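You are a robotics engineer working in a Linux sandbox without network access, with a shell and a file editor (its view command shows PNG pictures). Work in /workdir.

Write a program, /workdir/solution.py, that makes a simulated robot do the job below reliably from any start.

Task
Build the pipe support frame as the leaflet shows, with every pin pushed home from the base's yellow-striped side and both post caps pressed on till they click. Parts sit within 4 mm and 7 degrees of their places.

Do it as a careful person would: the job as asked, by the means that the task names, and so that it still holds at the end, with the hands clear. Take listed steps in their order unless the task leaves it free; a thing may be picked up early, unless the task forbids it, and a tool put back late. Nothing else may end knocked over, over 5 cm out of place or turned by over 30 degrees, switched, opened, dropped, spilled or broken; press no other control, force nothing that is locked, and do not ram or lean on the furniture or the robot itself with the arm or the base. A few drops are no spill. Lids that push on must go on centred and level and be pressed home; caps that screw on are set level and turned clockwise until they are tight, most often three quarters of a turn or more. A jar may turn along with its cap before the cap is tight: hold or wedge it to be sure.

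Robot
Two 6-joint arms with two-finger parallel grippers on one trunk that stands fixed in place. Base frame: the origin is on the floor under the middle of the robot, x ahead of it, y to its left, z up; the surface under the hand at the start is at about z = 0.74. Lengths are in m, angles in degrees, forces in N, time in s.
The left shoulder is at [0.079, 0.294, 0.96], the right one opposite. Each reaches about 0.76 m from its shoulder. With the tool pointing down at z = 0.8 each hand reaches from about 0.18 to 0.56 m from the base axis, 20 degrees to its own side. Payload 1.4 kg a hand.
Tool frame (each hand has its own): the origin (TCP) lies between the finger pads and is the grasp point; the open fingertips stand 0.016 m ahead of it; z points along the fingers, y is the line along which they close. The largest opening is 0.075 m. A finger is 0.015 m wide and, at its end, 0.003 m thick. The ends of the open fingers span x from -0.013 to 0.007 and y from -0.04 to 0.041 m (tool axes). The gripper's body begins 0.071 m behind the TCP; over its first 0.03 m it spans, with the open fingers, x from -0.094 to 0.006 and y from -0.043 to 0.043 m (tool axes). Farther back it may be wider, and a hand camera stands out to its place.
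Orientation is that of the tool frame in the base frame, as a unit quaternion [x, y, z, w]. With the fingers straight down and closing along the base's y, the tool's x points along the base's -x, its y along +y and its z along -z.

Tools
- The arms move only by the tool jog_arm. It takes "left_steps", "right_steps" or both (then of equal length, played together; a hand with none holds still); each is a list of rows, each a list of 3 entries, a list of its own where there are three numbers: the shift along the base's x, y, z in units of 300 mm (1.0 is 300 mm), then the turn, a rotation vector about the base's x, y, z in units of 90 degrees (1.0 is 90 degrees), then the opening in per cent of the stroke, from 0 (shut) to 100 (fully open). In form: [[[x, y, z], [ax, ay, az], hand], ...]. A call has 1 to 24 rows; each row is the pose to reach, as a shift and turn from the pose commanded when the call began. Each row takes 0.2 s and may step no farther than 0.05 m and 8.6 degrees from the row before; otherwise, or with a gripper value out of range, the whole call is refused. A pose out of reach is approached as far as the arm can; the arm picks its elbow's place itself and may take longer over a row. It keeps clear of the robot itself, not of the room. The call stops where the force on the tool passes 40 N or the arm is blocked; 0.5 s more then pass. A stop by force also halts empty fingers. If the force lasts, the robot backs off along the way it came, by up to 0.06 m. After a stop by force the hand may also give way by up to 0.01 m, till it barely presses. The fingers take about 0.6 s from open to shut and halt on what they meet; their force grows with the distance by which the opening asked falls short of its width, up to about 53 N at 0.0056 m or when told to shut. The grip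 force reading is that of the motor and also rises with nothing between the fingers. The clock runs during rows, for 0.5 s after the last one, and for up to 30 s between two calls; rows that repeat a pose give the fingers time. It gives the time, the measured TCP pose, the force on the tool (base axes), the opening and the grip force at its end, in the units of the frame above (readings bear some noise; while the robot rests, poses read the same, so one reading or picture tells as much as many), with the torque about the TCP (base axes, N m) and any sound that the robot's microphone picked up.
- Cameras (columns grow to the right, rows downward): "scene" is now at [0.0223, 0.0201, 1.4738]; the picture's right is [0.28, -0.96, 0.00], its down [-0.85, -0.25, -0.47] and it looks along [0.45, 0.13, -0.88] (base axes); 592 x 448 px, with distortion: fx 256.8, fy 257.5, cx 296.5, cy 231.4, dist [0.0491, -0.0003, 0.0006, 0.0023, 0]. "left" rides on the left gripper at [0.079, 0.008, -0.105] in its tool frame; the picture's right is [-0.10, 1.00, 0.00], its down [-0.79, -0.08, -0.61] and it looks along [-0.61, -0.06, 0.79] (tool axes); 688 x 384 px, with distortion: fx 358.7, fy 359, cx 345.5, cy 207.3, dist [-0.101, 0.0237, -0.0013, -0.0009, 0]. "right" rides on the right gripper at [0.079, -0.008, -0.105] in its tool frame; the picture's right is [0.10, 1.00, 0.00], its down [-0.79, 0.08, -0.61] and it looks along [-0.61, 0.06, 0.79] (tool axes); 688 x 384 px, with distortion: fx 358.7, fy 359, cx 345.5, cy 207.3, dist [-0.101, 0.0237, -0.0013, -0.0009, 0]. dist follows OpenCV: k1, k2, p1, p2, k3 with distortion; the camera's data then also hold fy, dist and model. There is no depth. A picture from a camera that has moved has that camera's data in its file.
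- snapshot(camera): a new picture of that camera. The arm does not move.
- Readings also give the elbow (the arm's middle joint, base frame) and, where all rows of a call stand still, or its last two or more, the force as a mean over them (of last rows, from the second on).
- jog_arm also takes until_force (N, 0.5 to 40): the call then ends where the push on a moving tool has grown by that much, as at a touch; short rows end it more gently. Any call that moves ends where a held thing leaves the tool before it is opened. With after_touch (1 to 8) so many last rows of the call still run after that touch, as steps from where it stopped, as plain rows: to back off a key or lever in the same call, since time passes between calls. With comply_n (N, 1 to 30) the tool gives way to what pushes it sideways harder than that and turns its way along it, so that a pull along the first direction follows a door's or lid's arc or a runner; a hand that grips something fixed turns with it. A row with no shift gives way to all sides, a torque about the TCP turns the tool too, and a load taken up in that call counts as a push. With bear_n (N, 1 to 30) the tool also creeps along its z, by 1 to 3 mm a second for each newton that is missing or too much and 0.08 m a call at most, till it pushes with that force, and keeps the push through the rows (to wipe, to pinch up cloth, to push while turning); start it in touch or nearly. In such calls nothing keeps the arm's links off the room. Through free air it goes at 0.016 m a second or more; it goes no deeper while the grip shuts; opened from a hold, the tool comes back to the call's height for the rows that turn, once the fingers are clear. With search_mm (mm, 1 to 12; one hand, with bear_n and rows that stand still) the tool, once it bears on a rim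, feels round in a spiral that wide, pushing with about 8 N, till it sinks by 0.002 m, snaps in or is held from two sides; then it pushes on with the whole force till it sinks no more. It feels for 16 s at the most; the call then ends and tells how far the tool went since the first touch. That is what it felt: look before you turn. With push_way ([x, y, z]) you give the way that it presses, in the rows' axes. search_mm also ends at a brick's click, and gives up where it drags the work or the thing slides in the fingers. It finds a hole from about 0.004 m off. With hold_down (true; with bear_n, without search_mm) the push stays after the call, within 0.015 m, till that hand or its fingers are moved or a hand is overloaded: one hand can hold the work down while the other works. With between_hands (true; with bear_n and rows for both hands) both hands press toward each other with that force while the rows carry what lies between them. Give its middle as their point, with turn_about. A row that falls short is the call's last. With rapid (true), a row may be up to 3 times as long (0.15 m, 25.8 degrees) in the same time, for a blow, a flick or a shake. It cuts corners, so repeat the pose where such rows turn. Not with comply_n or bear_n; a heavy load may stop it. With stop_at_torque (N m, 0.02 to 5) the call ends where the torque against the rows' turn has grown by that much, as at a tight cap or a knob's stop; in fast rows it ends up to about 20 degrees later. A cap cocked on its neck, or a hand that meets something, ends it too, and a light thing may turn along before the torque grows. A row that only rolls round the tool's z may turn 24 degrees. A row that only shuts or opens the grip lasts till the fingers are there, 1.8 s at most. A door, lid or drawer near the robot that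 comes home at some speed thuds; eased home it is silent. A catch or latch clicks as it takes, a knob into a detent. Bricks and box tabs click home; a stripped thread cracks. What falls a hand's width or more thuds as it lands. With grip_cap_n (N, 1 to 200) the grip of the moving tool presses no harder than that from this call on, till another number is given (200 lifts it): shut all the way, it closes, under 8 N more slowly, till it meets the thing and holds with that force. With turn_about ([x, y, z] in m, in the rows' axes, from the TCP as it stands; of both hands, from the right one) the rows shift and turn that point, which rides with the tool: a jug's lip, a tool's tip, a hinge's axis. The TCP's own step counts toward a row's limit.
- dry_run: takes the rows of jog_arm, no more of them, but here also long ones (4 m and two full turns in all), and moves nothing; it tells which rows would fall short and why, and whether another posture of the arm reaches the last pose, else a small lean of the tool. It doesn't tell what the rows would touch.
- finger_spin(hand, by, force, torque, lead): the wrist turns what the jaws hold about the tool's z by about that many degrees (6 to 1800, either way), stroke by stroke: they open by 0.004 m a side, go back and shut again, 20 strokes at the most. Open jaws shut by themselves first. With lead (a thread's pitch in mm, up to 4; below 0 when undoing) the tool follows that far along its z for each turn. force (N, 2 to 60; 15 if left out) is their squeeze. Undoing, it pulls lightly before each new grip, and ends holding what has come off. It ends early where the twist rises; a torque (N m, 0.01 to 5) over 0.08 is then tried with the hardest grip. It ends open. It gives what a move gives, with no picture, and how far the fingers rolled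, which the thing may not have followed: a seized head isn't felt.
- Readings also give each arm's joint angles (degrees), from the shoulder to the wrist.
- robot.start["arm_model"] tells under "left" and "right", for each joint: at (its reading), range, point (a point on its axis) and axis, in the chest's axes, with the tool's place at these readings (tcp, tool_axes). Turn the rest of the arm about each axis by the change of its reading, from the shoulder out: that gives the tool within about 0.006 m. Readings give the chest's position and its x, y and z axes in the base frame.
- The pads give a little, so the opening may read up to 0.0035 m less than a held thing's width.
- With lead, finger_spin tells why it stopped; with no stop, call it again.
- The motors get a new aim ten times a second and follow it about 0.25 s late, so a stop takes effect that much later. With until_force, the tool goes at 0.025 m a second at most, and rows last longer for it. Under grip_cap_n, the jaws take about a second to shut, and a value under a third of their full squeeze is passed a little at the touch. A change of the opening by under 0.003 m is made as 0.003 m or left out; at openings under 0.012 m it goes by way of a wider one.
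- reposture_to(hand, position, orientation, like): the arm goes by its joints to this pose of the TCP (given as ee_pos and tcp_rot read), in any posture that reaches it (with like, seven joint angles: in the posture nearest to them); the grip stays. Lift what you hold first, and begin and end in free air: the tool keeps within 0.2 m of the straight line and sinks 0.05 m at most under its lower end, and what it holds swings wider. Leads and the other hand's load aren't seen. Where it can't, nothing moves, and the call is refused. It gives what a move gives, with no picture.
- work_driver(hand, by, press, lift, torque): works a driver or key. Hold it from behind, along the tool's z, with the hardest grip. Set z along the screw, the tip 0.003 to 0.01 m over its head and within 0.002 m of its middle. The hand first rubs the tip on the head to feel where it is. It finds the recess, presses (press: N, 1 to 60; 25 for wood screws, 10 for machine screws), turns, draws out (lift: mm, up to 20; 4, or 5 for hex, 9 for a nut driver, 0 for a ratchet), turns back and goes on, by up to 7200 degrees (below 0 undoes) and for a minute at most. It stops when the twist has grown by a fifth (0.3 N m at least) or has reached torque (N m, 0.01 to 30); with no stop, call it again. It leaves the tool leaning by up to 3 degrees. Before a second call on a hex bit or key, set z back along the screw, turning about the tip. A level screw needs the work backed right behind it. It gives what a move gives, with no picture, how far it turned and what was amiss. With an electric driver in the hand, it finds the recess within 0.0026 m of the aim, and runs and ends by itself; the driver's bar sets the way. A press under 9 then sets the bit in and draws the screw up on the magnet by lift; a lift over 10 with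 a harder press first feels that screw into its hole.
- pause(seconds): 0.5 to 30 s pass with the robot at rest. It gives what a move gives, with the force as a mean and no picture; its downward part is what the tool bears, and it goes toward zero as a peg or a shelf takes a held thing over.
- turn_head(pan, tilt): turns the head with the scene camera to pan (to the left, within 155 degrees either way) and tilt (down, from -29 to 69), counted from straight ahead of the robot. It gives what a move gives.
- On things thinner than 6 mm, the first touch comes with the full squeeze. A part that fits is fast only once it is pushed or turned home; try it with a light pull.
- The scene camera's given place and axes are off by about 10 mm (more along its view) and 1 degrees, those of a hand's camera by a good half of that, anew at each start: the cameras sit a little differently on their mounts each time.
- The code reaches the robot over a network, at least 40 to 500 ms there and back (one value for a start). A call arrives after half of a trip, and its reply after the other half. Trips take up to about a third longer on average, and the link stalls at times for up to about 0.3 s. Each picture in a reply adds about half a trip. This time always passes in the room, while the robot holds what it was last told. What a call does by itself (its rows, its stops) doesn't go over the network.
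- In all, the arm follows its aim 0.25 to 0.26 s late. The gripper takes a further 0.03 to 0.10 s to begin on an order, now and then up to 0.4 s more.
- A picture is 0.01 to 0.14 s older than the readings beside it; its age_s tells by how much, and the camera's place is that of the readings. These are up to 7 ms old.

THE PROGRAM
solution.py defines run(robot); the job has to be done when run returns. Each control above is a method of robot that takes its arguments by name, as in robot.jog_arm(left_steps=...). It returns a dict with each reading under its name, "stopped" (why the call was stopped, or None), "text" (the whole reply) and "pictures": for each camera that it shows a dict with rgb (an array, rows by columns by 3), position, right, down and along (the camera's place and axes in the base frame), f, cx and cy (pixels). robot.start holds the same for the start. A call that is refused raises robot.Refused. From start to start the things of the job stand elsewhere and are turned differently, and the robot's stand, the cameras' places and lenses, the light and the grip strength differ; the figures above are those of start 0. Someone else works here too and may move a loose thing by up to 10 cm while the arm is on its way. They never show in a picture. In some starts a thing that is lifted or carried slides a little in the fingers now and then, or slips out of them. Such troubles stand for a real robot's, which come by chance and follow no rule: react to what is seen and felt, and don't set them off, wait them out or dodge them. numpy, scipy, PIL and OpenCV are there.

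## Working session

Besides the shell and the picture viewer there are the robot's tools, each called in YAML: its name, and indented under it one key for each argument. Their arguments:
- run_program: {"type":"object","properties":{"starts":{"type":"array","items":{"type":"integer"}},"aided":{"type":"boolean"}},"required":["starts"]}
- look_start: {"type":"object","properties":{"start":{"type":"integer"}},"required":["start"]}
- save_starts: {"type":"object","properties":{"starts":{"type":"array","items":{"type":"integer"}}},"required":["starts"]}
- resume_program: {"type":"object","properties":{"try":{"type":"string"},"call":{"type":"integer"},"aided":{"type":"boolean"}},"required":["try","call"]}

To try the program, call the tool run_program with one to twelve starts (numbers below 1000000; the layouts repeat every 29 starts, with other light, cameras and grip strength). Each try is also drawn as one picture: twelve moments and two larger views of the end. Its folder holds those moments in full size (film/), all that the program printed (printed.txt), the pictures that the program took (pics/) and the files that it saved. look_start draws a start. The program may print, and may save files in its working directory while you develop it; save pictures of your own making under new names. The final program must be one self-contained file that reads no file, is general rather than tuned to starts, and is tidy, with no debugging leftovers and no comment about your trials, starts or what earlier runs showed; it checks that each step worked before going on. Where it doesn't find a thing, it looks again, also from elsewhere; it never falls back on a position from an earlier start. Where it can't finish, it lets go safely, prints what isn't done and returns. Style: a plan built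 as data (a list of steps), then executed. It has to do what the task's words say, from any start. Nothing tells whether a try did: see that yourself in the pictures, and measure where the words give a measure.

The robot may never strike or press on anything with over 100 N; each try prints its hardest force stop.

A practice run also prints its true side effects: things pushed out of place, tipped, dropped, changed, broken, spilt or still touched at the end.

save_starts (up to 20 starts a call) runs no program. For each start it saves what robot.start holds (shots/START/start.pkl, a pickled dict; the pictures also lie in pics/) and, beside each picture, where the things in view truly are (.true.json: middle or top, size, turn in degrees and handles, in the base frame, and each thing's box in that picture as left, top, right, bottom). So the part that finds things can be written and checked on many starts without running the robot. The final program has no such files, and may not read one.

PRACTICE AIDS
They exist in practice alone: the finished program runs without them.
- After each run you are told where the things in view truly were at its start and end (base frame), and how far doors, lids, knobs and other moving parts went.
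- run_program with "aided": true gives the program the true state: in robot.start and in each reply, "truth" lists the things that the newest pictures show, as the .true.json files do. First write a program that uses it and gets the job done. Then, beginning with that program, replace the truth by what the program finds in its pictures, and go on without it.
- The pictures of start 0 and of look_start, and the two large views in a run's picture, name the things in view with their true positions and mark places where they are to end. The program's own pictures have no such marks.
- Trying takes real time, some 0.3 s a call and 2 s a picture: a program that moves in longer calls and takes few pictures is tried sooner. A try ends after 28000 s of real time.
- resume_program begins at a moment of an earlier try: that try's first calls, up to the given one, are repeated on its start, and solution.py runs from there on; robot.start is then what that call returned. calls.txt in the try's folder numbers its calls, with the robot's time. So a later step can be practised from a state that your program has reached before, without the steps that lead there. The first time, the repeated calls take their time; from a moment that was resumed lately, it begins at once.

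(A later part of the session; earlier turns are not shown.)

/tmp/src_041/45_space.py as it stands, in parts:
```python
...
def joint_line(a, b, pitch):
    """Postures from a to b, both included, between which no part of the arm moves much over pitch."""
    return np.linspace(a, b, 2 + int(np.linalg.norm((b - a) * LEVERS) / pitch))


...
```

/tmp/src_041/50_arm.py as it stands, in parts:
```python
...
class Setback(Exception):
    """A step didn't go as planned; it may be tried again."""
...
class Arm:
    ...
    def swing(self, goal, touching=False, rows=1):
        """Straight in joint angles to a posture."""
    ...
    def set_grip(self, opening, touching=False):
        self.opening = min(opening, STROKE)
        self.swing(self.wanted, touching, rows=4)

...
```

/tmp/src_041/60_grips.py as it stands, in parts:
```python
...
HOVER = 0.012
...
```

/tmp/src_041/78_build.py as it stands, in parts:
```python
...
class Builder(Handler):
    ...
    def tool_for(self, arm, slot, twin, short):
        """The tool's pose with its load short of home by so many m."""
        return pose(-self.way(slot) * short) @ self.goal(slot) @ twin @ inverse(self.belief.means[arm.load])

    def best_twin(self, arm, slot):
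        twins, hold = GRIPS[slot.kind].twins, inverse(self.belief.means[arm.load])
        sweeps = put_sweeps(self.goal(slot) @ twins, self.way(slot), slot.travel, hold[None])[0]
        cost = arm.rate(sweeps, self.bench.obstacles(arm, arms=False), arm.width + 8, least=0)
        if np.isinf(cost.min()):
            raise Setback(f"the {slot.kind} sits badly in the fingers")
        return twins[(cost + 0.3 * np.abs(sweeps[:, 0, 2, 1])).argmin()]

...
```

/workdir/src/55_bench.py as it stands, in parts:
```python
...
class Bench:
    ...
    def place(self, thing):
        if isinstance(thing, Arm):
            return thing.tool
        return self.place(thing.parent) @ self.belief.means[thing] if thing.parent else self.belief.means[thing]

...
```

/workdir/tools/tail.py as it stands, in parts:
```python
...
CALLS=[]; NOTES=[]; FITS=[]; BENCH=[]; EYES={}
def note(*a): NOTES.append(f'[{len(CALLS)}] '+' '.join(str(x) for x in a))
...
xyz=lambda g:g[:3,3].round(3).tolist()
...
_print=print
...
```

run_program:
  starts: [360,361,362,363,364,365,366,367,368,369,370,371]
  aided: false

```text
start 360: the program ran to its end; ended at 1750 s after 1025 calls; force stops 0; side effects: none; picture: runs/041_start360/film.png
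truly, at the start (base frame, m): frame base middle [0.395, -0.001, 0.768], turned 102.0 degrees; frame post middle [0.431, 0.385, 0.835], turned -130.0 degrees; frame pin middle [0.338, 0.332, 0.763], turned -90.0 degrees; frame pin middle [0.338, 0.28, 0.763], turned -90.0 degrees; frame pin middle [0.338, 0.228, 0.763], turned -90.0 degrees; frame crossbar middle [0.241, 0.226, 0.755], turned -80.0 degrees; pipe cradle middle [0.52, 0.295, 0.755], turned 40.0 degrees; frame post middle [0.517, -0.005, 0.835], turned 98.0 degrees; frame pin middle [0.338, -0.268, 0.763], turned -90.0 degrees; frame pin middle [0.338, -0.32, 0.763], turned -90.0 degrees; frame pin middle [0.338, -0.372, 0.763], turned -90.0 degrees; frame crossbar middle [0.217, -0.324, 0.755], turned -86.0 degrees; pipe cradle middle [0.622, -0.215, 0.755], turned -18.0 degrees; post cap middle [0.517, 0.166, 0.751], turned 61.0 degrees; post cap middle [0.586, -0.356, 0.751], turned -52.0 degrees; leaflet middle [0.684, 0.049, 0.873], turned -95.0 degrees
truly, at the end (base frame, m): frame base middle [0.44, -0.051, 0.768], turned -83.0 degrees; frame post middle [0.453, -0.15, 0.847], turned 97.0 degrees; frame pin middle [0.42, 0.047, 0.886], turned -82.0 degrees; frame pin middle [0.419, 0.048, 0.816], turned -84.0 degrees; frame pin middle [0.415, 0.047, 0.782], turned -92.0 degrees; frame crossbar middle [0.44, -0.05, 0.906], turned -83.0 degrees; pipe cradle middle [0.441, -0.051, 0.924], turned -82.0 degrees; frame post middle [0.427, 0.049, 0.847], turned -172.0 degrees; frame pin middle [0.441, -0.152, 0.782], turned -75.0 degrees; frame pin middle [0.445, -0.151, 0.816], turned -83.0 degrees; frame pin middle [0.446, -0.151, 0.886], turned -82.0 degrees; frame crossbar middle [0.44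, -0.051, 0.836], turned -83.0 degrees; pipe cradle middle [0.442, -0.051, 0.854], turned -83.0 degrees; post cap middle [0.427, 0.049, 0.945], turned 8.0 degrees; post cap middle [0.453, -0.15, 0.945], turned 8.0 degrees; lock bolt middle [0.262, 0.544, 0.772], turned -90.0 degrees
[589] cradle on the lower crossbar: a cradle isn't where it was
[1025] The frame is built.
cpu 173 calls 1025

start 361: the program ran to its end; ended at 1205 s after 908 calls; force stops 0; side effects: none; picture: runs/041_start361/film.png
truly, at the start (base frame, m): frame base middle [0.44, 0.103, 0.768], turned -94.0 degrees; frame post middle [0.55, 0.198, 0.835], turned -130.0 degrees; frame pin middle [0.388, 0.432, 0.763], turned -90.0 degrees; frame pin middle [0.388, 0.38, 0.763], turned -90.0 degrees; frame pin middle [0.388, 0.328, 0.763], turned -90.0 degrees; frame crossbar middle [0.282, 0.329, 0.755], turned -85.0 degrees; pipe cradle middle [0.595, 0.472, 0.755], turned 144.0 degrees; frame post middle [0.545, -0.302, 0.835], turned -105.0 degrees; frame pin middle [0.388, -0.168, 0.763], turned -90.0 degrees; frame pin middle [0.388, -0.22, 0.763], turned -90.0 degrees; frame pin middle [0.388, -0.272, 0.763], turned -90.0 degrees; frame crossbar middle [0.269, -0.236, 0.755], turned -96.0 degrees; pipe cradle middle [0.634, -0.29, 0.755], turned 135.0 degrees; post cap middle [0.352, 0.553, 0.751], turned 169.0 degrees; post cap middle [0.529, -0.076, 0.751], turned -96.0 degrees; leaflet middle [0.713, 0.198, 0.873], turned -87.0 degrees
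truly, at the end (base frame, m): frame base middle [0.44, 0.103, 0.768], turned -94.0 degrees; frame post middle [0.447, 0.203, 0.847], turned -94.0 degrees; frame pin middle [0.435, 0.204, 0.782], turned -96.0 degrees; frame pin middle [0.44, 0.203, 0.816], turned -93.0 degrees; frame pin middle [0.424, 0.004, 0.816], turned -93.0 degrees; frame crossbar middle [0.44, 0.103, 0.836], turned -94.0 degrees; pipe cradle middle [0.441, 0.103, 0.854], turned 86.0 degrees; frame post middle [0.432, 0.003, 0.847], turned -94.0 degrees; frame pin middle [0.419, 0.004, 0.782], turned -97.0 degrees; frame pin middle [0.44, 0.203, 0.886], turned -94.0 degrees; frame pin middle [0.425, 0.004, 0.886], turned -94.0 degrees; frame crossbar middle [0.44, 0.102, 0.906], turned -94.0 degrees; pipe cradle middle [0.441, 0.102, 0.924], turned -95.0 degrees; post cap middle [0.447, 0.203, 0.945], turned -94.0 degrees; post cap middle [0.432, 0.003, 0.945], turned -95.0 degrees; lock bolt middle [0.312, 0.644, 0.772], turned -90.0 degrees
[908] The frame is built.
cpu 120 calls 908

start 362: the program ran to its end; ended at 1419 s after 939 calls; force stops 0; side effects: none; picture: runs/041_start362/film.png
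truly, at the start (base frame, m): frame base middle [0.573, -0.053, 0.768], turned -98.0 degrees; frame post middle [0.672, 0.25, 0.835], turned -106.0 degrees; frame pin middle [0.488, 0.282, 0.763], turned -90.0 degrees; frame pin middle [0.488, 0.23, 0.763], turned -90.0 degrees; frame pin middle [0.488, 0.178, 0.763], turned -90.0 degrees; frame crossbar middle [0.343, 0.108, 0.755], turned -96.0 degrees; pipe cradle middle [0.381, 0.358, 0.755], turned -9.0 degrees; frame post middle [0.405, -0.109, 0.835], turned 67.0 degrees; frame pin middle [0.488, -0.318, 0.763], turned -90.0 degrees; frame pin middle [0.488, -0.37, 0.763], turned -90.0 degrees; frame pin middle [0.488, -0.422, 0.763], turned -90.0 degrees; frame crossbar middle [0.381, -0.378, 0.755], turned -81.0 degrees; pipe cradle middle [0.434, -0.215, 0.755], turned -168.0 degrees; post cap middle [0.574, 0.214, 0.751], turned -150.0 degrees; post cap middle [0.577, -0.241, 0.751], turned 59.0 degrees; lock bolt middle [0.412, 0.494, 0.772], turned -90.0 degrees
truly, at the end (base frame, m): frame base middle [0.448, -0.096, 0.768], turned -82.0 degrees; frame post middle [0.462, -0.196, 0.847], turned -172.0 degrees; frame pin middle [0.428, 0.002, 0.886], turned -80.0 degrees; frame pin middle [0.455, -0.197, 0.816], turned -82.0 degrees; frame pin middle [0.427, 0.001, 0.816], turned -82.0 degrees; frame crossbar middle [0.448, -0.097, 0.906], turned -82.0 degrees; pipe cradle middle [0.449, -0.098, 0.924], turned -82.0 degrees; frame post middle [0.435, 0.003, 0.847], turned 8.0 degrees; frame pin middle [0.45, -0.197, 0.782], turned -81.0 degrees; frame pin middle [0.422, 0.001, 0.782], turned -80.0 degrees; frame pin middle [0.454, -0.196, 0.886], turned -82.0 degrees; frame crossbar middle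 [0.449, -0.096, 0.836], turned 98.0 degrees; pipe cradle middle [0.449, -0.096, 0.854], turned 98.0 degrees; post cap middle [0.435, 0.003, 0.945], turned -172.0 degrees; post cap middle [0.462, -0.196, 0.945], turned 7.0 degrees; lock bolt middle [0.412, 0.494, 0.772], turned -90.0 degrees
[939] The frame is built.
cpu 141 calls 939

start 363: the program ran to its end; ended at 1481 s after 1003 calls; force stops 0; side effects: none; picture: runs/041_start363/film.png
truly, at the start (base frame, m): frame base middle [0.379, -0.108, 0.768], turned -92.0 degrees; frame post middle [0.379, 0.313, 0.761], turned 61.0 degrees; frame pin middle [0.306, 0.282, 0.758], turned -93.0 degrees; frame pin middle [0.338, 0.23, 0.763], turned -90.0 degrees; frame pin middle [0.338, 0.178, 0.763], turned -90.0 degrees; frame crossbar middle [0.213, 0.248, 0.755], turned -79.0 degrees; pipe cradle middle [0.627, 0.232, 0.755], turned 138.0 degrees; frame post middle [0.631, -0.363, 0.835], turned 179.0 degrees; frame pin middle [0.338, -0.318, 0.763], turned -90.0 degrees; frame pin middle [0.338, -0.37, 0.763], turned -90.0 degrees; frame pin middle [0.338, -0.422, 0.763], turned -90.0 degrees; frame crossbar middle [0.229, -0.254, 0.755], turned -88.0 degrees; pipe cradle middle [0.234, -0.494, 0.755], turned -105.0 degrees; post cap middle [0.587, 0.358, 0.751], turned -99.0 degrees; post cap middle [0.481, -0.48, 0.751], turned 150.0 degrees; leaflet middle [0.672, -0.07, 0.873], turned -89.0 degrees
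truly, at the end (base frame, m): frame base middle [0.439, -0.102, 0.768], turned -83.0 degrees; frame post middle [0.452, -0.201, 0.847], turned 97.0 degrees; frame pin middle [0.445, -0.202, 0.886], turned -84.0 degrees; frame pin middle [0.419, -0.004, 0.816], turned -82.0 degrees; frame pin middle [0.414, -0.004, 0.782], turned -90.0 degrees; frame crossbar middle [0.44, -0.102, 0.906], turned -83.0 degrees; pipe cradle middle [0.441, -0.102, 0.854], turned -83.0 degrees; frame post middle [0.427, -0.003, 0.847], turned -173.0 degrees; frame pin middle [0.44, -0.203, 0.782], turned -74.0 degrees; frame pin middle [0.445, -0.201, 0.816], turned -83.0 degrees; frame pin middle [0.419, -0.003, 0.886], turned -85.0 degrees; frame crossbar middle [0.44, -0.102, 0.836], turned 97.0 degrees; pipe cradle middle [0.441, -0.102, 0.924], turned -83.0 degrees; post cap middle [0.452, -0.201, 0.945], turned 7.0 degrees; post cap middle [0.427, -0.003, 0.945], turned -173.0 degrees; lock bolt middle [0.262, 0.494, 0.772], turned -90.0 degrees
[750] cradle on the upper crossbar: a cradle isn't where it was
[1003] The frame is built.
cpu 164 calls 1003

start 364: the program ran to its end; ended at 1467 s after 1120 calls; force stops 0; side effects: none; picture: runs/041_start364/film.png
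truly, at the start (base frame, m): frame base middle [0.458, -0.008, 0.768], turned 88.0 degrees; frame post middle [0.348, 0.062, 0.835], turned -59.0 degrees; frame pin middle [0.388, 0.282, 0.763], turned -90.0 degrees; frame pin middle [0.388, 0.23, 0.763], turned -90.0 degrees; frame pin middle [0.388, 0.178, 0.763], turned -90.0 degrees; frame crossbar middle [0.243, 0.246, 0.755], turned -89.0 degrees; pipe cradle middle [0.632, 0.259, 0.755], turned -107.0 degrees; frame post middle [0.627, -0.357, 0.835], turned -45.0 degrees; frame pin middle [0.388, -0.318, 0.763], turned -90.0 degrees; frame pin middle [0.388, -0.37, 0.763], turned -90.0 degrees; frame pin middle [0.388, -0.422, 0.763], turned -90.0 degrees; frame crossbar middle [0.336, -0.137, 0.755], turned 79.0 degrees; pipe cradle middle [0.586, -0.422, 0.755], turned -66.0 degrees; post cap middle [0.545, 0.332, 0.751], turned 132.0 degrees; post cap middle [0.488, -0.394, 0.751], turned -140.0 degrees; lock bolt middle [0.312, 0.494, 0.772], turned -90.0 degrees
truly, at the end (base frame, m): frame base middle [0.459, -0.089, 0.768], turned -79.0 degrees; frame post middle [0.44, 0.009, 0.847], turned -169.0 degrees; frame pin middle [0.471, -0.189, 0.886], turned -78.0 degrees; frame pin middle [0.433, 0.008, 0.886], turned -77.0 degrees; frame pin middle [0.427, 0.007, 0.782], turned -77.0 degrees; frame crossbar middle [0.459, -0.089, 0.906], turned -79.0 degrees; pipe cradle middle [0.461, -0.09, 0.924], turned -79.0 degrees; frame post middle [0.478, -0.187, 0.847], turned 11.0 degrees; frame pin middle [0.466, -0.189, 0.782], turned -77.0 degrees; frame pin middle [0.432, 0.008, 0.816], turned -79.0 degrees; frame pin middle [0.471, -0.188, 0.816], turned -79.0 degrees; frame crossbar middle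 [0.459, -0.089, 0.836], turned 101.0 degrees; pipe cradle middle [0.46, -0.088, 0.854], turned -79.0 degrees; post cap middle [0.44, 0.009, 0.945], turned 11.0 degrees; post cap middle [0.478, -0.187, 0.945], turned -79.0 degrees; lock bolt middle [0.312, 0.494, 0.772], turned -90.0 degrees
[1120] The frame is built.
cpu 173 calls 1120

start 365: the program ran to its end; ended at 1391 s after 1003 calls; force stops 0; side effects: none; picture: runs/041_start365/film.png
truly, at the start (base frame, m): frame base middle [0.478, 0.084, 0.768], turned -86.0 degrees; frame post middle [0.379, 0.124, 0.835], turned -180.0 degrees; frame pin middle [0.338, 0.432, 0.763], turned -90.0 degrees; frame pin middle [0.338, 0.38, 0.763], turned -90.0 degrees; frame pin middle [0.338, 0.328, 0.763], turned -90.0 degrees; frame crossbar middle [0.214, 0.409, 0.755], turned -91.0 degrees; pipe cradle middle [0.492, 0.436, 0.755], turned 40.0 degrees; frame post middle [0.589, -0.202, 0.835], turned 45.0 degrees; frame pin middle [0.338, -0.168, 0.763], turned -90.0 degrees; frame pin middle [0.338, -0.22, 0.763], turned -90.0 degrees; frame pin middle [0.338, -0.272, 0.763], turned -90.0 degrees; frame crossbar middle [0.232, -0.179, 0.755], turned -84.0 degrees; pipe cradle middle [0.228, -0.344, 0.755], turned 11.0 degrees; post cap middle [0.535, 0.517, 0.751], turned -169.0 degrees; post cap middle [0.267, 0.003, 0.751], turned -116.0 degrees; leaflet middle [0.683, 0.128, 0.873], turned -97.0 degrees
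truly, at the end (base frame, m): frame base middle [0.451, 0.104, 0.768], turned -98.0 degrees; frame post middle [0.465, 0.203, 0.847], turned 172.0 degrees; frame pin middle [0.457, 0.204, 0.816], turned -97.0 degrees; frame pin middle [0.43, 0.007, 0.886], turned 82.0 degrees; frame pin middle [0.457, 0.204, 0.886], turned -98.0 degrees; frame crossbar middle [0.451, 0.104, 0.906], turned -98.0 degrees; pipe cradle middle [0.452, 0.103, 0.854], turned 82.0 degrees; frame post middle [0.437, 0.005, 0.847], turned 82.0 degrees; frame pin middle [0.424, 0.007, 0.782], turned -90.0 degrees; frame pin middle [0.453, 0.205, 0.782], turned -100.0 degrees; frame pin middle [0.429, 0.006, 0.816], turned -99.0 degrees; frame crossbar middle [0.451, 0.104, 0.836], turned 82.0 degrees; pipe cradle middle [0.452, 0.104, 0.924], turned -99.0 degrees; post cap middle [0.437, 0.005, 0.945], turned -8.0 degrees; post cap middle [0.464, 0.203, 0.945], turned -8.0 degrees; lock bolt middle [0.262, 0.644, 0.772], turned -90.0 degrees
[1003] The frame is built.
cpu 167 calls 1003

start 366: the program ran to its end; ended at 1955 s after 1118 calls; force stops 0; side effects: none; picture: runs/041_start366/film.png
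truly, at the start (base frame, m): frame base middle [0.57, -0.013, 0.768], turned -92.0 degrees; frame post middle [0.701, 0.305, 0.835], turned 107.0 degrees; frame pin middle [0.438, 0.332, 0.763], turned -90.0 degrees; frame pin middle [0.438, 0.28, 0.763], turned -90.0 degrees; frame pin middle [0.438, 0.228, 0.763], turned -90.0 degrees; frame crossbar middle [0.327, 0.337, 0.755], turned 86.0 degrees; pipe cradle middle [0.415, 0.053, 0.755], turned -148.0 degrees; frame post middle [0.424, -0.146, 0.835], turned 77.0 degrees; frame pin middle [0.438, -0.268, 0.763], turned -90.0 degrees; frame pin middle [0.438, -0.32, 0.763], turned -90.0 degrees; frame pin middle [0.438, -0.372, 0.763], turned -90.0 degrees; frame crossbar middle [0.343, -0.27, 0.755], turned -94.0 degrees; pipe cradle middle [0.626, -0.346, 0.755], turned -81.0 degrees; post cap middle [0.43, 0.425, 0.751], turned -108.0 degrees
truly, at the end (base frame, m): frame base middle [0.447, -0.05, 0.768], turned -82.0 degrees; frame post middle [0.461, -0.149, 0.847], turned 8.0 degrees; frame pin middle [0.453, -0.149, 0.886], turned -83.0 degrees; frame pin middle [0.426, 0.049, 0.886], turned -83.0 degrees; frame pin middle [0.453, -0.15, 0.816], turned -82.0 degrees; frame crossbar middle [0.447, -0.051, 0.906], turned -82.0 degrees; pipe cradle middle [0.448, -0.051, 0.924], turned 98.0 degrees; frame post middle [0.433, 0.049, 0.847], turned -82.0 degrees; frame pin middle [0.421, 0.048, 0.782], turned -79.0 degrees; frame pin middle [0.448, -0.151, 0.782], turned -80.0 degrees; frame pin middle [0.426, 0.048, 0.816], turned -80.0 degrees; frame crossbar middle [0.448, -0.05, 0.836], turned 98.0 degrees; pipe cradle middle [0.448, -0.051, 0.854], turned -82.0 degrees; post cap middle [0.433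, 0.049, 0.945], turned -172.0 degrees; post cap middle [0.461, -0.149, 0.945], turned 8.0 degrees; lock bolt middle [0.362, 0.544, 0.772], turned -90.0 degrees
[682] cradle on the lower crossbar: a cradle isn't where it was
[1118] The frame is built.
cpu 173 calls 1118

start 367: the program ran to its end; ended at 1245 s after 895 calls; force stops 0; side effects: none; picture: runs/041_start367/film.png
truly, at the start (base frame, m): frame base middle [0.438, 0.024, 0.768], turned -89.0 degrees; frame post middle [0.533, 0.143, 0.835], turned -18.0 degrees; frame pin middle [0.388, 0.382, 0.763], turned -90.0 degrees; frame pin middle [0.388, 0.33, 0.763], turned -90.0 degrees; frame pin middle [0.388, 0.278, 0.763], turned -90.0 degrees; frame crossbar middle [0.254, 0.23, 0.755], turned -89.0 degrees; pipe cradle middle [0.324, 0.111, 0.755], turned 180.0 degrees; frame post middle [0.324, -0.104, 0.835], turned 124.0 degrees; frame pin middle [0.388, -0.218, 0.763], turned -90.0 degrees; frame pin middle [0.388, -0.27, 0.763], turned -90.0 degrees; frame pin middle [0.388, -0.322, 0.763], turned -90.0 degrees; frame crossbar middle [0.265, -0.267, 0.755], turned -79.0 degrees; pipe cradle middle [0.475, -0.351, 0.755], turned 77.0 degrees; post cap middle [0.358, 0.209, 0.751], turned -127.0 degrees; post cap middle [0.586, -0.343, 0.751], turned 14.0 degrees; leaflet middle [0.728, 0.141, 0.873], turned -88.0 degrees
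truly, at the end (base frame, m): frame base middle [0.442, 0.058, 0.768], turned -98.0 degrees; frame post middle [0.456, 0.157, 0.847], turned -8.0 degrees; frame pin middle [0.448, 0.158, 0.816], turned -98.0 degrees; frame pin middle [0.416, -0.039, 0.782], turned -100.0 degrees; frame pin middle [0.443, 0.159, 0.782], turned -100.0 degrees; frame crossbar middle [0.442, 0.059, 0.836], turned -98.0 degrees; pipe cradle middle [0.443, 0.058, 0.854], turned -98.0 degrees; frame post middle [0.428, -0.041, 0.847], turned -8.0 degrees; frame pin middle [0.421, -0.04, 0.816], turned -98.0 degrees; frame pin middle [0.421, -0.04, 0.886], turned -98.0 degrees; frame pin middle [0.448, 0.159, 0.886], turned -98.0 degrees; frame crossbar middle [0.442, 0.058, 0.906], turned -98.0 degrees; pipe cradle middle [0.443, 0.057, 0.924], turned 82.0 degrees; post cap middle [0.456, 0.157, 0.945], turned 82.0 degrees; post cap middle [0.428, -0.041, 0.945], turned 82.0 degrees; lock bolt middle [0.312, 0.594, 0.772], turned -90.0 degrees
[895] The frame is built.
cpu 118 calls 895

start 368: the program ran to its end; ended at 1751 s after 1140 calls; force stops 0; side effects: none; picture: runs/041_start368/film.png
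truly, at the start (base frame, m): frame base middle [0.371, -0.034, 0.768], turned -100.0 degrees; frame post middle [0.508, 0.334, 0.835], turned -128.0 degrees; frame pin middle [0.338, 0.332, 0.763], turned -90.0 degrees; frame pin middle [0.338, 0.28, 0.763], turned -90.0 degrees; frame pin middle [0.338, 0.228, 0.763], turned -90.0 degrees; frame crossbar middle [0.244, 0.217, 0.755], turned -94.0 degrees; pipe cradle middle [0.429, 0.167, 0.755], turned -123.0 degrees; frame post middle [0.222, -0.142, 0.835], turned 23.0 degrees; frame pin middle [0.338, -0.268, 0.763], turned -90.0 degrees; frame pin middle [0.338, -0.32, 0.763], turned -90.0 degrees; frame pin middle [0.338, -0.372, 0.763], turned -90.0 degrees; frame crossbar middle [0.219, -0.315, 0.755], turned -93.0 degrees; pipe cradle middle [0.514, -0.151, 0.755], turned -62.0 degrees; post cap middle [0.492, 0.079, 0.751], turned 9.0 degrees; post cap middle [0.323, -0.455, 0.751], turned 129.0 degrees; leaflet middle [0.667, 0.004, 0.873], turned -87.0 degrees
truly, at the end (base frame, m): frame base middle [0.435, -0.052, 0.768], turned -82.0 degrees; frame post middle [0.448, -0.151, 0.847], turned 98.0 degrees; frame pin middle [0.414, 0.045, 0.886], turned -82.0 degrees; frame pin middle [0.414, 0.046, 0.816], turned -82.0 degrees; frame pin middle [0.409, 0.045, 0.782], turned -83.0 degrees; frame crossbar middle [0.435, -0.053, 0.836], turned -82.0 degrees; pipe cradle middle [0.436, -0.052, 0.924], turned -82.0 degrees; frame post middle [0.421, 0.047, 0.847], turned -83.0 degrees; frame pin middle [0.441, -0.152, 0.816], turned -82.0 degrees; frame pin middle [0.435, -0.153, 0.781], turned -80.0 degrees; frame pin middle [0.44, -0.152, 0.886], turned -82.0 degrees; frame crossbar middle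 [0.435, -0.052, 0.906], turned -82.0 degrees; pipe cradle middle [0.436, -0.053, 0.854], turned -82.0 degrees; post cap middle [0.421, 0.047, 0.945], turned 7.0 degrees; post cap middle [0.448, -0.151, 0.945], turned -172.0 degrees; lock bolt middle [0.262, 0.544, 0.772], turned -90.0 degrees
[1140] The frame is built.
cpu 181 calls 1140

start 369: the program ran to its end; ended at 1600 s after 972 calls; force stops 0; side effects: none; picture: runs/041_start369/film.png
truly, at the start (base frame, m): frame base middle [0.414, 0.094, 0.768], turned -91.0 degrees; frame post middle [0.415, 0.507, 0.835], turned -59.0 degrees; frame pin middle [0.388, 0.432, 0.763], turned -90.0 degrees; frame pin middle [0.388, 0.38, 0.763], turned -90.0 degrees; frame pin middle [0.388, 0.328, 0.763], turned -90.0 degrees; frame crossbar middle [0.29, 0.387, 0.755], turned -88.0 degrees; pipe cradle middle [0.535, 0.214, 0.755], turned -40.0 degrees; frame post middle [0.275, 0.04, 0.835], turned -105.0 degrees; frame pin middle [0.388, -0.168, 0.763], turned -90.0 degrees; frame pin middle [0.388, -0.22, 0.763], turned -90.0 degrees; frame pin middle [0.388, -0.272, 0.763], turned -90.0 degrees; frame crossbar middle [0.289, -0.245, 0.755], turned -84.0 degrees; pipe cradle middle [0.546, 0.02, 0.755], turned 173.0 degrees; post cap middle [0.569, 0.484, 0.751], turned 7.0 degrees; post cap middle [0.519, -0.34, 0.751], turned 50.0 degrees; leaflet middle [0.741, 0.134, 0.873], turned -85.0 degrees
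truly, at the end (base frame, m): frame base middle [0.442, 0.109, 0.768], turned -99.0 degrees; frame post middle [0.427, 0.01, 0.847], turned -99.0 degrees; frame pin middle [0.45, 0.21, 0.816], turned -100.0 degrees; frame pin middle [0.42, 0.011, 0.816], turned -99.0 degrees; frame pin middle [0.445, 0.21, 0.782], turned -99.0 degrees; frame crossbar middle [0.443, 0.11, 0.836], turned -99.0 degrees; pipe cradle middle [0.443, 0.108, 0.924], turned -98.0 degrees; frame post middle [0.457, 0.208, 0.847], turned 81.0 degrees; frame pin middle [0.415, 0.012, 0.782], turned -99.0 degrees; frame pin middle [0.449, 0.21, 0.886], turned -99.0 degrees; frame pin middle [0.42, 0.011, 0.886], turned -97.0 degrees; frame crossbar middle [0.442, 0.108, 0.906], turned -99.0 degrees; pipe cradle middle [0.444, 0.109, 0.854], turned -99.0 degrees; post cap middle [0.457, 0.208, 0.945], turned -8.0 degrees; post cap middle [0.427, 0.01, 0.945], turned 171.0 degrees; lock bolt middle [0.312, 0.644, 0.772], turned -90.0 degrees
[972] The frame is built.
cpu 154 calls 972

start 370: the program ran to its end; ended at 1313 s after 919 calls; force stops 0; side effects: none; picture: runs/041_start370/film.png
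truly, at the start (base frame, m): frame base middle [0.452, -0.045, 0.768], turned 104.0 degrees; frame post middle [0.494, 0.358, 0.835], turned 61.0 degrees; frame pin middle [0.388, 0.332, 0.763], turned -90.0 degrees; frame pin middle [0.388, 0.28, 0.763], turned -90.0 degrees; frame pin middle [0.388, 0.228, 0.763], turned -90.0 degrees; frame crossbar middle [0.245, 0.181, 0.755], turned -93.0 degrees; pipe cradle middle [0.351, 0.149, 0.755], turned 58.0 degrees; frame post middle [0.63, -0.392, 0.835], turned 115.0 degrees; frame pin middle [0.388, -0.268, 0.763], turned -90.0 degrees; frame pin middle [0.388, -0.32, 0.763], turned -90.0 degrees; frame pin middle [0.388, -0.372, 0.763], turned -90.0 degrees; frame crossbar middle [0.286, -0.307, 0.755], turned -80.0 degrees; pipe cradle middle [0.482, -0.35, 0.755], turned 79.0 degrees; post cap middle [0.456, 0.16, 0.751], turned 82.0 degrees; post cap middle [0.578, -0.171, 0.751], turned 86.0 degrees; leaflet middle [0.729, -0.087, 0.873], turned -95.0 degrees
truly, at the end (base frame, m): frame base middle [0.443, -0.052, 0.768], turned -83.0 degrees; frame post middle [0.431, 0.047, 0.847], turned -83.0 degrees; frame pin middle [0.424, 0.046, 0.886], turned -84.0 degrees; frame pin middle [0.448, -0.152, 0.816], turned -83.0 degrees; frame pin middle [0.448, -0.153, 0.886], turned -83.0 degrees; frame crossbar middle [0.444, -0.052, 0.906], turned -83.0 degrees; pipe cradle middle [0.445, -0.053, 0.924], turned 97.0 degrees; frame post middle [0.456, -0.151, 0.847], turned 97.0 degrees; frame pin middle [0.419, 0.046, 0.782], turned -82.0 degrees; frame pin middle [0.424, 0.046, 0.816], turned -83.0 degrees; frame pin middle [0.443, -0.153, 0.782], turned -75.0 degrees; frame crossbar middle [0.444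, -0.053, 0.836], turned 97.0 degrees; pipe cradle middle [0.444, -0.052, 0.854], turned 97.0 degrees; post cap middle [0.431, 0.047, 0.945], turned 7.0 degrees; post cap middle [0.455, -0.151, 0.945], turned 7.0 degrees; lock bolt middle [0.312, 0.544, 0.772], turned -90.0 degrees
[919] The frame is built.
cpu 144 calls 919

start 371: the program ran to its end; ended at 1423 s after 966 calls; force stops 0; side effects: none; picture: runs/041_start371/film.png
truly, at the start (base frame, m): frame base middle [0.37, 0.008, 0.768], turned -104.0 degrees; frame post middle [0.511, -0.068, 0.835], turned 56.0 degrees; frame pin middle [0.338, 0.332, 0.763], turned -90.0 degrees; frame pin middle [0.338, 0.28, 0.763], turned -90.0 degrees; frame pin middle [0.338, 0.228, 0.763], turned -90.0 degrees; frame crossbar middle [0.216, 0.16, 0.755], turned -96.0 degrees; pipe cradle middle [0.485, 0.349, 0.755], turned 40.0 degrees; frame post middle [0.566, -0.388, 0.835], turned 146.0 degrees; frame pin middle [0.338, -0.268, 0.763], turned -90.0 degrees; frame pin middle [0.338, -0.32, 0.763], turned -90.0 degrees; frame pin middle [0.338, -0.372, 0.763], turned -90.0 degrees; frame crossbar middle [0.213, -0.236, 0.755], turned -93.0 degrees; pipe cradle middle [0.583, -0.307, 0.755], turned -123.0 degrees; post cap middle [0.602, 0.385, 0.751], turned -36.0 degrees; post cap middle [0.381, -0.198, 0.751], turned -83.0 degrees; leaflet middle [0.667, 0.029, 0.873], turned -85.0 degrees
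truly, at the end (base frame, m): frame base middle [0.44, -0.053, 0.768], turned -83.0 degrees; frame post middle [0.427, 0.046, 0.847], turned 7.0 degrees; frame pin middle [0.42, 0.044, 0.886], turned -82.0 degrees; frame pin middle [0.415, 0.044, 0.782], turned -85.0 degrees; frame pin middle [0.42, 0.045, 0.816], turned -83.0 degrees; frame crossbar middle [0.44, -0.054, 0.836], turned -83.0 degrees; pipe cradle middle [0.44, -0.054, 0.924], turned -82.0 degrees; frame post middle [0.453, -0.152, 0.847], turned -174.0 degrees; frame pin middle [0.445, -0.153, 0.816], turned -83.0 degrees; frame pin middle [0.44, -0.154, 0.782], turned -80.0 degrees; frame pin middle [0.444, -0.153, 0.886], turned -85.0 degrees; frame crossbar middle [0.44, -0.054, 0.906], turned -83.0 degrees; pipe cradle middle [0.441, -0.054, 0.854], turned -83.0 degrees; post cap middle [0.453, -0.152, 0.945], turned -84.0 degrees; post cap middle [0.427, 0.046, 0.945], turned 97.0 degrees; lock bolt middle [0.262, 0.544, 0.772], turned -90.0 degrees
[966] The frame is built.
cpu 157 calls 966
```

```bash
cd /workdir && rm -rf /tmp/src_041 && cp -r src /tmp/src_041 && cat > tools/drop.py <<'E'

# dev only: lets a carried part fall now and then, to exercise the recovery
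DROP=dict(rng=None,on=False,n=0)
_feed=Builder.feed
def feed(self,arm,slot):
    if DROP['rng'] is None: DROP['rng']=np.random.default_rng(zlib.crc32(self.bench.robot.start['pictures']['scene']['rgb'].tobytes()))
    rng=DROP['rng']
    if DROP['n']<5 and rng.random()<{'pin':.07,'post':.15,'bar':.3,'cradle':.4,'cap':.4}[slot.kind]:
        DROP['n']+=1
        route=[arm.joints,*arm.route(self.tool_for(arm,slot,self.best_twin(arm,slot),slot.travel+HOVER),())]
        path=np.vstack([joint_line(a,b,0.03)[1:] for a,b in zip(route,route[1:])])
        k=1+int(rng.uniform(.1,1)*(len(path)-1))
        for q in path[:k][::-1][::1][::-1]: arm.swing(q)
        _print(f'[{len(CALLS)}] DROP',slot.kind,xyz(self.bench.place(arm.load))); note('DROP',slot.kind,xyz(self.bench.place(arm.load)))
        try: arm.set_grip(arm.width+25); self.bench.robot.pause(seconds=1); arm.set_grip(0)
        except Setback: arm.set_grip(0)
        raise Setback('dropped')
    return _feed(self,arm,slot)
Builder.feed=feed
E
sed -i 's/if DUMPS\[0\]<8 and/if DUMPS[0]<20 and/' tools/tail.py; tools/dv tools/drop.py
```

```text
(no output)
```

run_program:
  starts: [372,373,374,375,376,377]
  aided: false

```text
start 372: the program ran to its end; ended at 102 s after 20 calls; force stops 0; side effects: none; picture: runs/042_start372/film.png
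truly, at the start (base frame, m): frame base middle [0.357, -0.084, 0.768], turned -179.0 degrees; frame post middle [0.593, 0.335, 0.835], turned -33.0 degrees; frame pin middle [0.338, 0.332, 0.763], turned -90.0 degrees; frame pin middle [0.338, 0.28, 0.763], turned -90.0 degrees; frame pin middle [0.338, 0.228, 0.763], turned -90.0 degrees; frame crossbar middle [0.217, 0.193, 0.755], turned -107.0 degrees; pipe cradle middle [0.396, 0.05, 0.755], turned -165.0 degrees; frame post middle [0.392, -0.193, 0.835], turned -19.0 degrees; frame pin middle [0.338, -0.268, 0.763], turned -90.0 degrees; frame pin middle [0.338, -0.32, 0.763], turned -90.0 degrees; frame pin middle [0.338, -0.372, 0.763], turned -90.0 degrees; frame crossbar middle [0.218, -0.311, 0.755], turned -94.0 degrees; pipe cradle middle [0.329, -0.18, 0.755], turned -2.0 degrees; post cap middle [0.359, 0.141, 0.751], turned 177.0 degrees; post cap middle [0.545, -0.431, 0.751], turned 173.0 degrees; leaflet middle [0.642, -0.028, 0.873], turned -95.0 degrees
truly, at the end (base frame, m): frame base middle [0.357, -0.084, 0.768], turned -179.0 degrees; frame post middle [0.593, 0.335, 0.835], turned -33.0 degrees; frame pin middle [0.338, 0.332, 0.763], turned -90.0 degrees; frame pin middle [0.338, 0.28, 0.763], turned -90.0 degrees; frame pin middle [0.338, 0.228, 0.763], turned -90.0 degrees; frame crossbar middle [0.217, 0.193, 0.755], turned -107.0 degrees; pipe cradle middle [0.396, 0.05, 0.755], turned -165.0 degrees; frame post middle [0.392, -0.193, 0.835], turned -19.0 degrees; frame pin middle [0.338, -0.268, 0.763], turned -90.0 degrees; frame pin middle [0.338, -0.32, 0.763], turned -90.0 degrees; frame pin middle [0.338, -0.372, 0.763], turned -90.0 degrees; frame crossbar middle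 [0.218, -0.311, 0.755], turned -94.0 degrees; pipe cradle middle [0.329, -0.18, 0.755], turned -2.0 degrees; post cap middle [0.359, 0.141, 0.751], turned 177.0 degrees; post cap middle [0.545, -0.431, 0.751], turned 173.0 degrees; lock bolt middle [0.262, 0.544, 0.772], turned -90.0 degrees
[6] find the parts: a rack isn't to be seen
[20] Not done: find the parts; calibrate the arms; look at each part from c
cpu 83 calls 20

start 373: the program ran to its end; ended at 2752 s after 1692 calls; force stops 0; side effects: none; picture: runs/042_start373/film.png
truly, at the start (base frame, m): frame base middle [0.414, -0.013, 0.768], turned -98.0 degrees; frame post middle [0.59, 0.273, 0.835], turned -175.0 degrees; frame pin middle [0.338, 0.332, 0.763], turned -90.0 degrees; frame pin middle [0.338, 0.28, 0.763], turned -90.0 degrees; frame pin middle [0.338, 0.228, 0.763], turned -90.0 degrees; frame crossbar middle [0.202, 0.285, 0.755], turned -99.0 degrees; pipe cradle middle [0.228, 0.103, 0.755], turned -54.0 degrees; frame post middle [0.303, 0.059, 0.835], turned 137.0 degrees; frame pin middle [0.338, -0.268, 0.763], turned -90.0 degrees; frame pin middle [0.338, -0.32, 0.763], turned -90.0 degrees; frame pin middle [0.338, -0.372, 0.763], turned -90.0 degrees; frame crossbar middle [0.227, -0.297, 0.755], turned 94.0 degrees; pipe cradle middle [0.423, -0.42, 0.755], turned 97.0 degrees; post cap middle [0.574, 0.334, 0.751], turned -1.0 degrees; post cap middle [0.341, -0.204, 0.751], turned -72.0 degrees; leaflet middle [0.644, -0.098, 0.873], turned -88.0 degrees
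truly, at the end (base frame, m): 
[504] DROP bar [0.383, -0.249, 0.955]
[507] lower crossbar: dropped
[634] DROP cradle [0.516, -0.236, 0.942]
[637] cradle on the lower crossbar: dropped
[712] DROP cradle [0.436, -0.057, 0.875]
[790] DROP cradle [0.463, -0.025, 0.97]
[1000] cradle on the lower crossbar: no cradle can be taken
[1692] Not done: cradle on the lower crossbar; pin at 135 left pos
cpu 628 calls 1692

start 374: the program ran to its end; ended at 1580 s after 917 calls; force stops 0; side effects: none; picture: runs/042_start374/film.png
truly, at the start (base frame, m): frame base middle [0.375, 0.03, 0.768], turned -86.0 degrees; frame post middle [0.609, 0.331, 0.835], turned -19.0 degrees; frame pin middle [0.388, 0.382, 0.763], turned -90.0 degrees; frame pin middle [0.388, 0.33, 0.763], turned -90.0 degrees; frame pin middle [0.388, 0.278, 0.763], turned -90.0 degrees; frame crossbar middle [0.279, 0.324, 0.755], turned -93.0 degrees; pipe cradle middle [0.665, 0.334, 0.755], turned -91.0 degrees; frame post middle [0.654, -0.233, 0.835], turned -3.0 degrees; frame pin middle [0.388, -0.218, 0.763], turned -90.0 degrees; frame pin middle [0.388, -0.27, 0.763], turned -90.0 degrees; frame pin middle [0.388, -0.322, 0.763], turned -90.0 degrees; frame crossbar middle [0.276, -0.281, 0.755], turned -100.0 degrees; pipe cradle middle [0.631, -0.291, 0.755], turned 176.0 degrees; post cap middle [0.569, 0.015, 0.751], turned 1.0 degrees; post cap middle [0.554, -0.342, 0.751], turned 34.0 degrees; leaflet middle [0.742, 0.017, 0.873], turned -89.0 degrees
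truly, at the end (base frame, m): frame base middle [0.44, 0.063, 0.768], turned -97.0 degrees; frame post middle [0.453, 0.162, 0.847], turned -8.0 degrees; frame pin middle [0.446, 0.163, 0.816], turned -97.0 degrees; frame pin middle [0.415, -0.035, 0.782], turned -99.0 degrees; frame pin middle [0.44, 0.164, 0.782], turned -106.0 degrees; frame crossbar middle [0.44, 0.063, 0.836], turned -98.0 degrees; pipe cradle middle [0.44, 0.063, 0.854], turned -98.0 degrees; frame post middle [0.427, -0.036, 0.847], turned -7.0 degrees; frame pin middle [0.42, -0.036, 0.816], turned -97.0 degrees; frame pin middle [0.42, -0.035, 0.886], turned -100.0 degrees; frame pin middle [0.445, 0.163, 0.886], turned -99.0 degrees; frame crossbar middle [0.44, 0.063, 0.906], turned -98.0 degrees; pipe cradle middle [0.502, -0.083, 0.755], turned -31.0 degrees; post cap middle [0.569, 0.015, 0.751], turned 1.0 degrees; post cap middle [0.586, -0.373, 0.751], turned 83.0 degrees; lock bolt middle [0.312, 0.594, 0.772], turned -90.0 degrees
[492] DROP cradle [0.556, -0.067, 0.934]
[495] cradle on the lower crossbar: dropped
[798] DROP bar [0.309, -0.324, 0.879]
[801] upper crossbar: dropped
[834] DROP bar [0.519, -0.279, 0.898]
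[896] cradle on the upper crossbar: no cradle can be taken
[917] Not done: cradle on the upper crossbar; cap on the left post; fit the
cpu 261 calls 917

start 375: the program ran to its end; ended at 1506 s after 1075 calls; force stops 0; side effects: none; picture: runs/042_start375/film.png
truly, at the start (base frame, m): frame base middle [0.527, 0.061, 0.768], turned -77.0 degrees; frame post middle [0.524, 0.42, 0.835], turned -166.0 degrees; frame pin middle [0.438, 0.432, 0.763], turned -90.0 degrees; frame pin middle [0.438, 0.38, 0.763], turned -90.0 degrees; frame pin middle [0.438, 0.328, 0.763], turned -90.0 degrees; frame crossbar middle [0.307, 0.361, 0.755], turned -99.0 degrees; pipe cradle middle [0.471, 0.253, 0.755], turned 108.0 degrees; frame post middle [0.399, 0.072, 0.835], turned -45.0 degrees; frame pin middle [0.438, -0.168, 0.763], turned -90.0 degrees; frame pin middle [0.438, -0.22, 0.763], turned -90.0 degrees; frame pin middle [0.438, -0.272, 0.763], turned -90.0 degrees; frame crossbar middle [0.337, -0.195, 0.755], turned 82.0 degrees; pipe cradle middle [0.597, -0.306, 0.755], turned -48.0 degrees; post cap middle [0.652, 0.437, 0.751], turned -125.0 degrees; post cap middle [0.42, -0.327, 0.751], turned -86.0 degrees
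truly, at the end (base frame, m): frame base middle [0.45, 0.107, 0.768], turned -98.0 degrees; frame post middle [0.464, 0.206, 0.847], turned 172.0 degrees; frame pin middle [0.456, 0.207, 0.886], turned -98.0 degrees; frame pin middle [0.456, 0.207, 0.816], turned -98.0 degrees; frame pin middle [0.451, 0.208, 0.782], turned -106.0 degrees; frame crossbar middle [0.45, 0.108, 0.836], turned -98.0 degrees; pipe cradle middle [0.45, 0.107, 0.854], turned -97.0 degrees; frame post middle [0.435, 0.008, 0.847], turned -7.0 degrees; frame pin middle [0.423, 0.01, 0.782], turned -97.0 degrees; frame pin middle [0.428, 0.008, 0.816], turned -97.0 degrees; frame pin middle [0.427, 0.009, 0.886], turned -97.0 degrees; frame crossbar middle [0.45, 0.108, 0.906], turned 82.0 degrees; pipe cradle middle [0.451, 0.108, 0.924], turned -98.0 degrees; post cap middle [0.464, 0.206, 0.945], turned -98.0 degrees; post cap middle [0.435, 0.008, 0.945], turned -7.0 degrees; lock bolt middle [0.362, 0.644, 0.772], turned -90.0 degrees
[212] DROP post [0.267, 0.068, 0.821]
[215] right post: dropped
[787] DROP cradle [0.518, -0.011, 0.935]
[790] cradle on the upper crossbar: dropped
[969] DROP cap [0.474, -0.226, 0.887]
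[972] cap on the right post: dropped
[1075] The frame is built.
cpu 203 calls 1075

start 376: the program ran to its end; ended at 877 s after 565 calls; force stops 0; side effects: gp bar0 is still touched; picture: runs/042_start376/film.png
truly, at the start (base frame, m): frame base middle [0.449, -0.049, 0.768], turned -87.0 degrees; frame post middle [0.528, 0.381, 0.835], turned 81.0 degrees; frame pin middle [0.338, 0.332, 0.763], turned -90.0 degrees; frame pin middle [0.338, 0.28, 0.763], turned -90.0 degrees; frame pin middle [0.338, 0.228, 0.763], turned -90.0 degrees; frame crossbar middle [0.222, 0.147, 0.755], turned -83.0 degrees; pipe cradle middle [0.199, 0.385, 0.755], turned 143.0 degrees; frame post middle [0.344, -0.181, 0.835], turned -74.0 degrees; frame pin middle [0.338, -0.268, 0.763], turned -90.0 degrees; frame pin middle [0.338, -0.32, 0.763], turned -90.0 degrees; frame pin middle [0.338, -0.372, 0.763], turned -90.0 degrees; frame crossbar middle [0.203, -0.318, 0.755], turned -96.0 degrees; pipe cradle middle [0.328, -0.056, 0.755], turned -5.0 degrees; post cap middle [0.355, 0.456, 0.751], turned -109.0 degrees; post cap middle [0.504, -0.326, 0.751], turned -3.0 degrees; leaflet middle [0.668, 0.087, 0.873], turned -84.0 degrees
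truly, at the end (base frame, m): frame base middle [0.449, -0.049, 0.768], turned -87.0 degrees; frame post middle [0.454, -0.149, 0.847], turned 3.0 degrees; frame pin middle [0.338, 0.332, 0.763], turned -90.0 degrees; frame pin middle [0.433, 0.05, 0.816], turned -95.0 degrees; frame pin middle [0.432, 0.051, 0.782], turned -96.0 degrees; frame crossbar middle [0.441, 0.156, 1.024], turned 154.0 degrees; pipe cradle middle [0.199, 0.385, 0.755], turned 143.0 degrees; frame post middle [0.444, 0.051, 0.847], turned -87.0 degrees; frame pin middle [0.447, -0.149, 0.817], turned -76.0 degrees; frame pin middle [0.442, -0.15, 0.782], turned -79.0 degrees; frame pin middle [0.338, -0.372, 0.763], turned -90.0 degrees; frame crossbar middle [0.203, -0.318, 0.755], turned -96.0 degrees; pipe cradle middle [0.328, -0.056, 0.755], turned -5.0 degrees; post cap middle [0.355, 0.456, 0.751], turned -109.0 degrees; post cap middle [0.504, -0.326, 0.751], turned -3.0 degrees; lock bolt middle [0.262, 0.544, 0.772], turned -90.0 degrees
[487] lower crossbar: stopped in row 4 (right hand): the held thing left the
[529] DROP bar [0.444, -0.035, 0.977]
[532] lower crossbar: dropped
[564] lower crossbar: row 1 steps farther than a row can; nothing moved
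[564] lower crossbar: the right hand can't reach
[564] Not done: lower crossbar; cradle on the lower crossbar; pin a
cpu 168 calls 564

start 377: the program ran to its end; ended at 3943 s after 1583 calls; force stops 0; side effects: none; picture: runs/042_start377/film.png
truly, at the start (base frame, m): frame base middle [0.394, 0.111, 0.768], turned -85.0 degrees; frame post middle [0.61, 0.326, 0.835], turned -10.0 degrees; frame pin middle [0.338, 0.432, 0.763], turned -90.0 degrees; frame pin middle [0.338, 0.38, 0.763], turned -90.0 degrees; frame pin middle [0.338, 0.328, 0.763], turned -90.0 degrees; frame crossbar middle [0.22, 0.391, 0.755], turned -92.0 degrees; pipe cradle middle [0.5, 0.008, 0.755], turned -98.0 degrees; frame post middle [0.277, 0.049, 0.835], turned -22.0 degrees; frame pin middle [0.338, -0.168, 0.763], turned -90.0 degrees; frame pin middle [0.338, -0.22, 0.763], turned -90.0 degrees; frame pin middle [0.338, -0.272, 0.763], turned -90.0 degrees; frame crossbar middle [0.192, -0.169, 0.755], turned -87.0 degrees; pipe cradle middle [0.494, -0.285, 0.755], turned 135.0 degrees; post cap middle [0.512, 0.415, 0.751], turned 144.0 degrees; post cap middle [0.291, -0.071, 0.751], turned 92.0 degrees; lock bolt middle [0.262, 0.644, 0.772], turned -90.0 degrees
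truly, at the end (base frame, m): frame base middle [0.433, 0.11, 0.768], turned -100.0 degrees; frame post middle [0.451, 0.208, 0.847], turned -10.0 degrees; frame pin middle [0.444, 0.209, 0.887], turned 90.0 degrees; frame pin middle [0.407, 0.013, 0.816], turned 82.0 degrees; frame pin middle [0.408, 0.013, 0.887], turned -90.0 degrees; frame crossbar middle [0.433, 0.11, 0.836], turned -100.0 degrees; pipe cradle middle [0.587, -0.193, 0.755], turned 20.0 degrees; frame post middle [0.415, 0.012, 0.847], turned -100.0 degrees; frame pin middle [0.438, 0.211, 0.781], turned -99.0 degrees; frame pin middle [0.444, 0.209, 0.816], turned -100.0 degrees; frame pin middle [0.402, 0.015, 0.781], turned -99.0 degrees; frame crossbar middle [0.606, -0.226, 0.778], turned -61.0 degrees; pipe cradle middle [0.434, 0.11, 0.854], turned 80.0 degrees; post cap middle [0.512, 0.415, 0.751], turned 144.0 degrees; post cap middle [0.291, -0.071, 0.751], turned 92.0 degrees; lock bolt middle [0.262, 0.644, 0.772], turned -90.0 degrees
[609] DROP pin [0.345, 0.131, 0.82]
[612] pin at 65 right post: dropped
[769] DROP bar [0.305, 0.299, 0.851]
[772] lower crossbar: dropped
[1009] pin at 135 right post: a pin isn't where it was
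[1191] DROP bar [0.51, -0.184, 0.981]
[1194] upper crossbar: dropped
[1257] upper crossbar: no bar is to be seen
[1583] Not done: upper crossbar; cradle on the upper crossbar; cap o
cpu 1362 calls 1583
```

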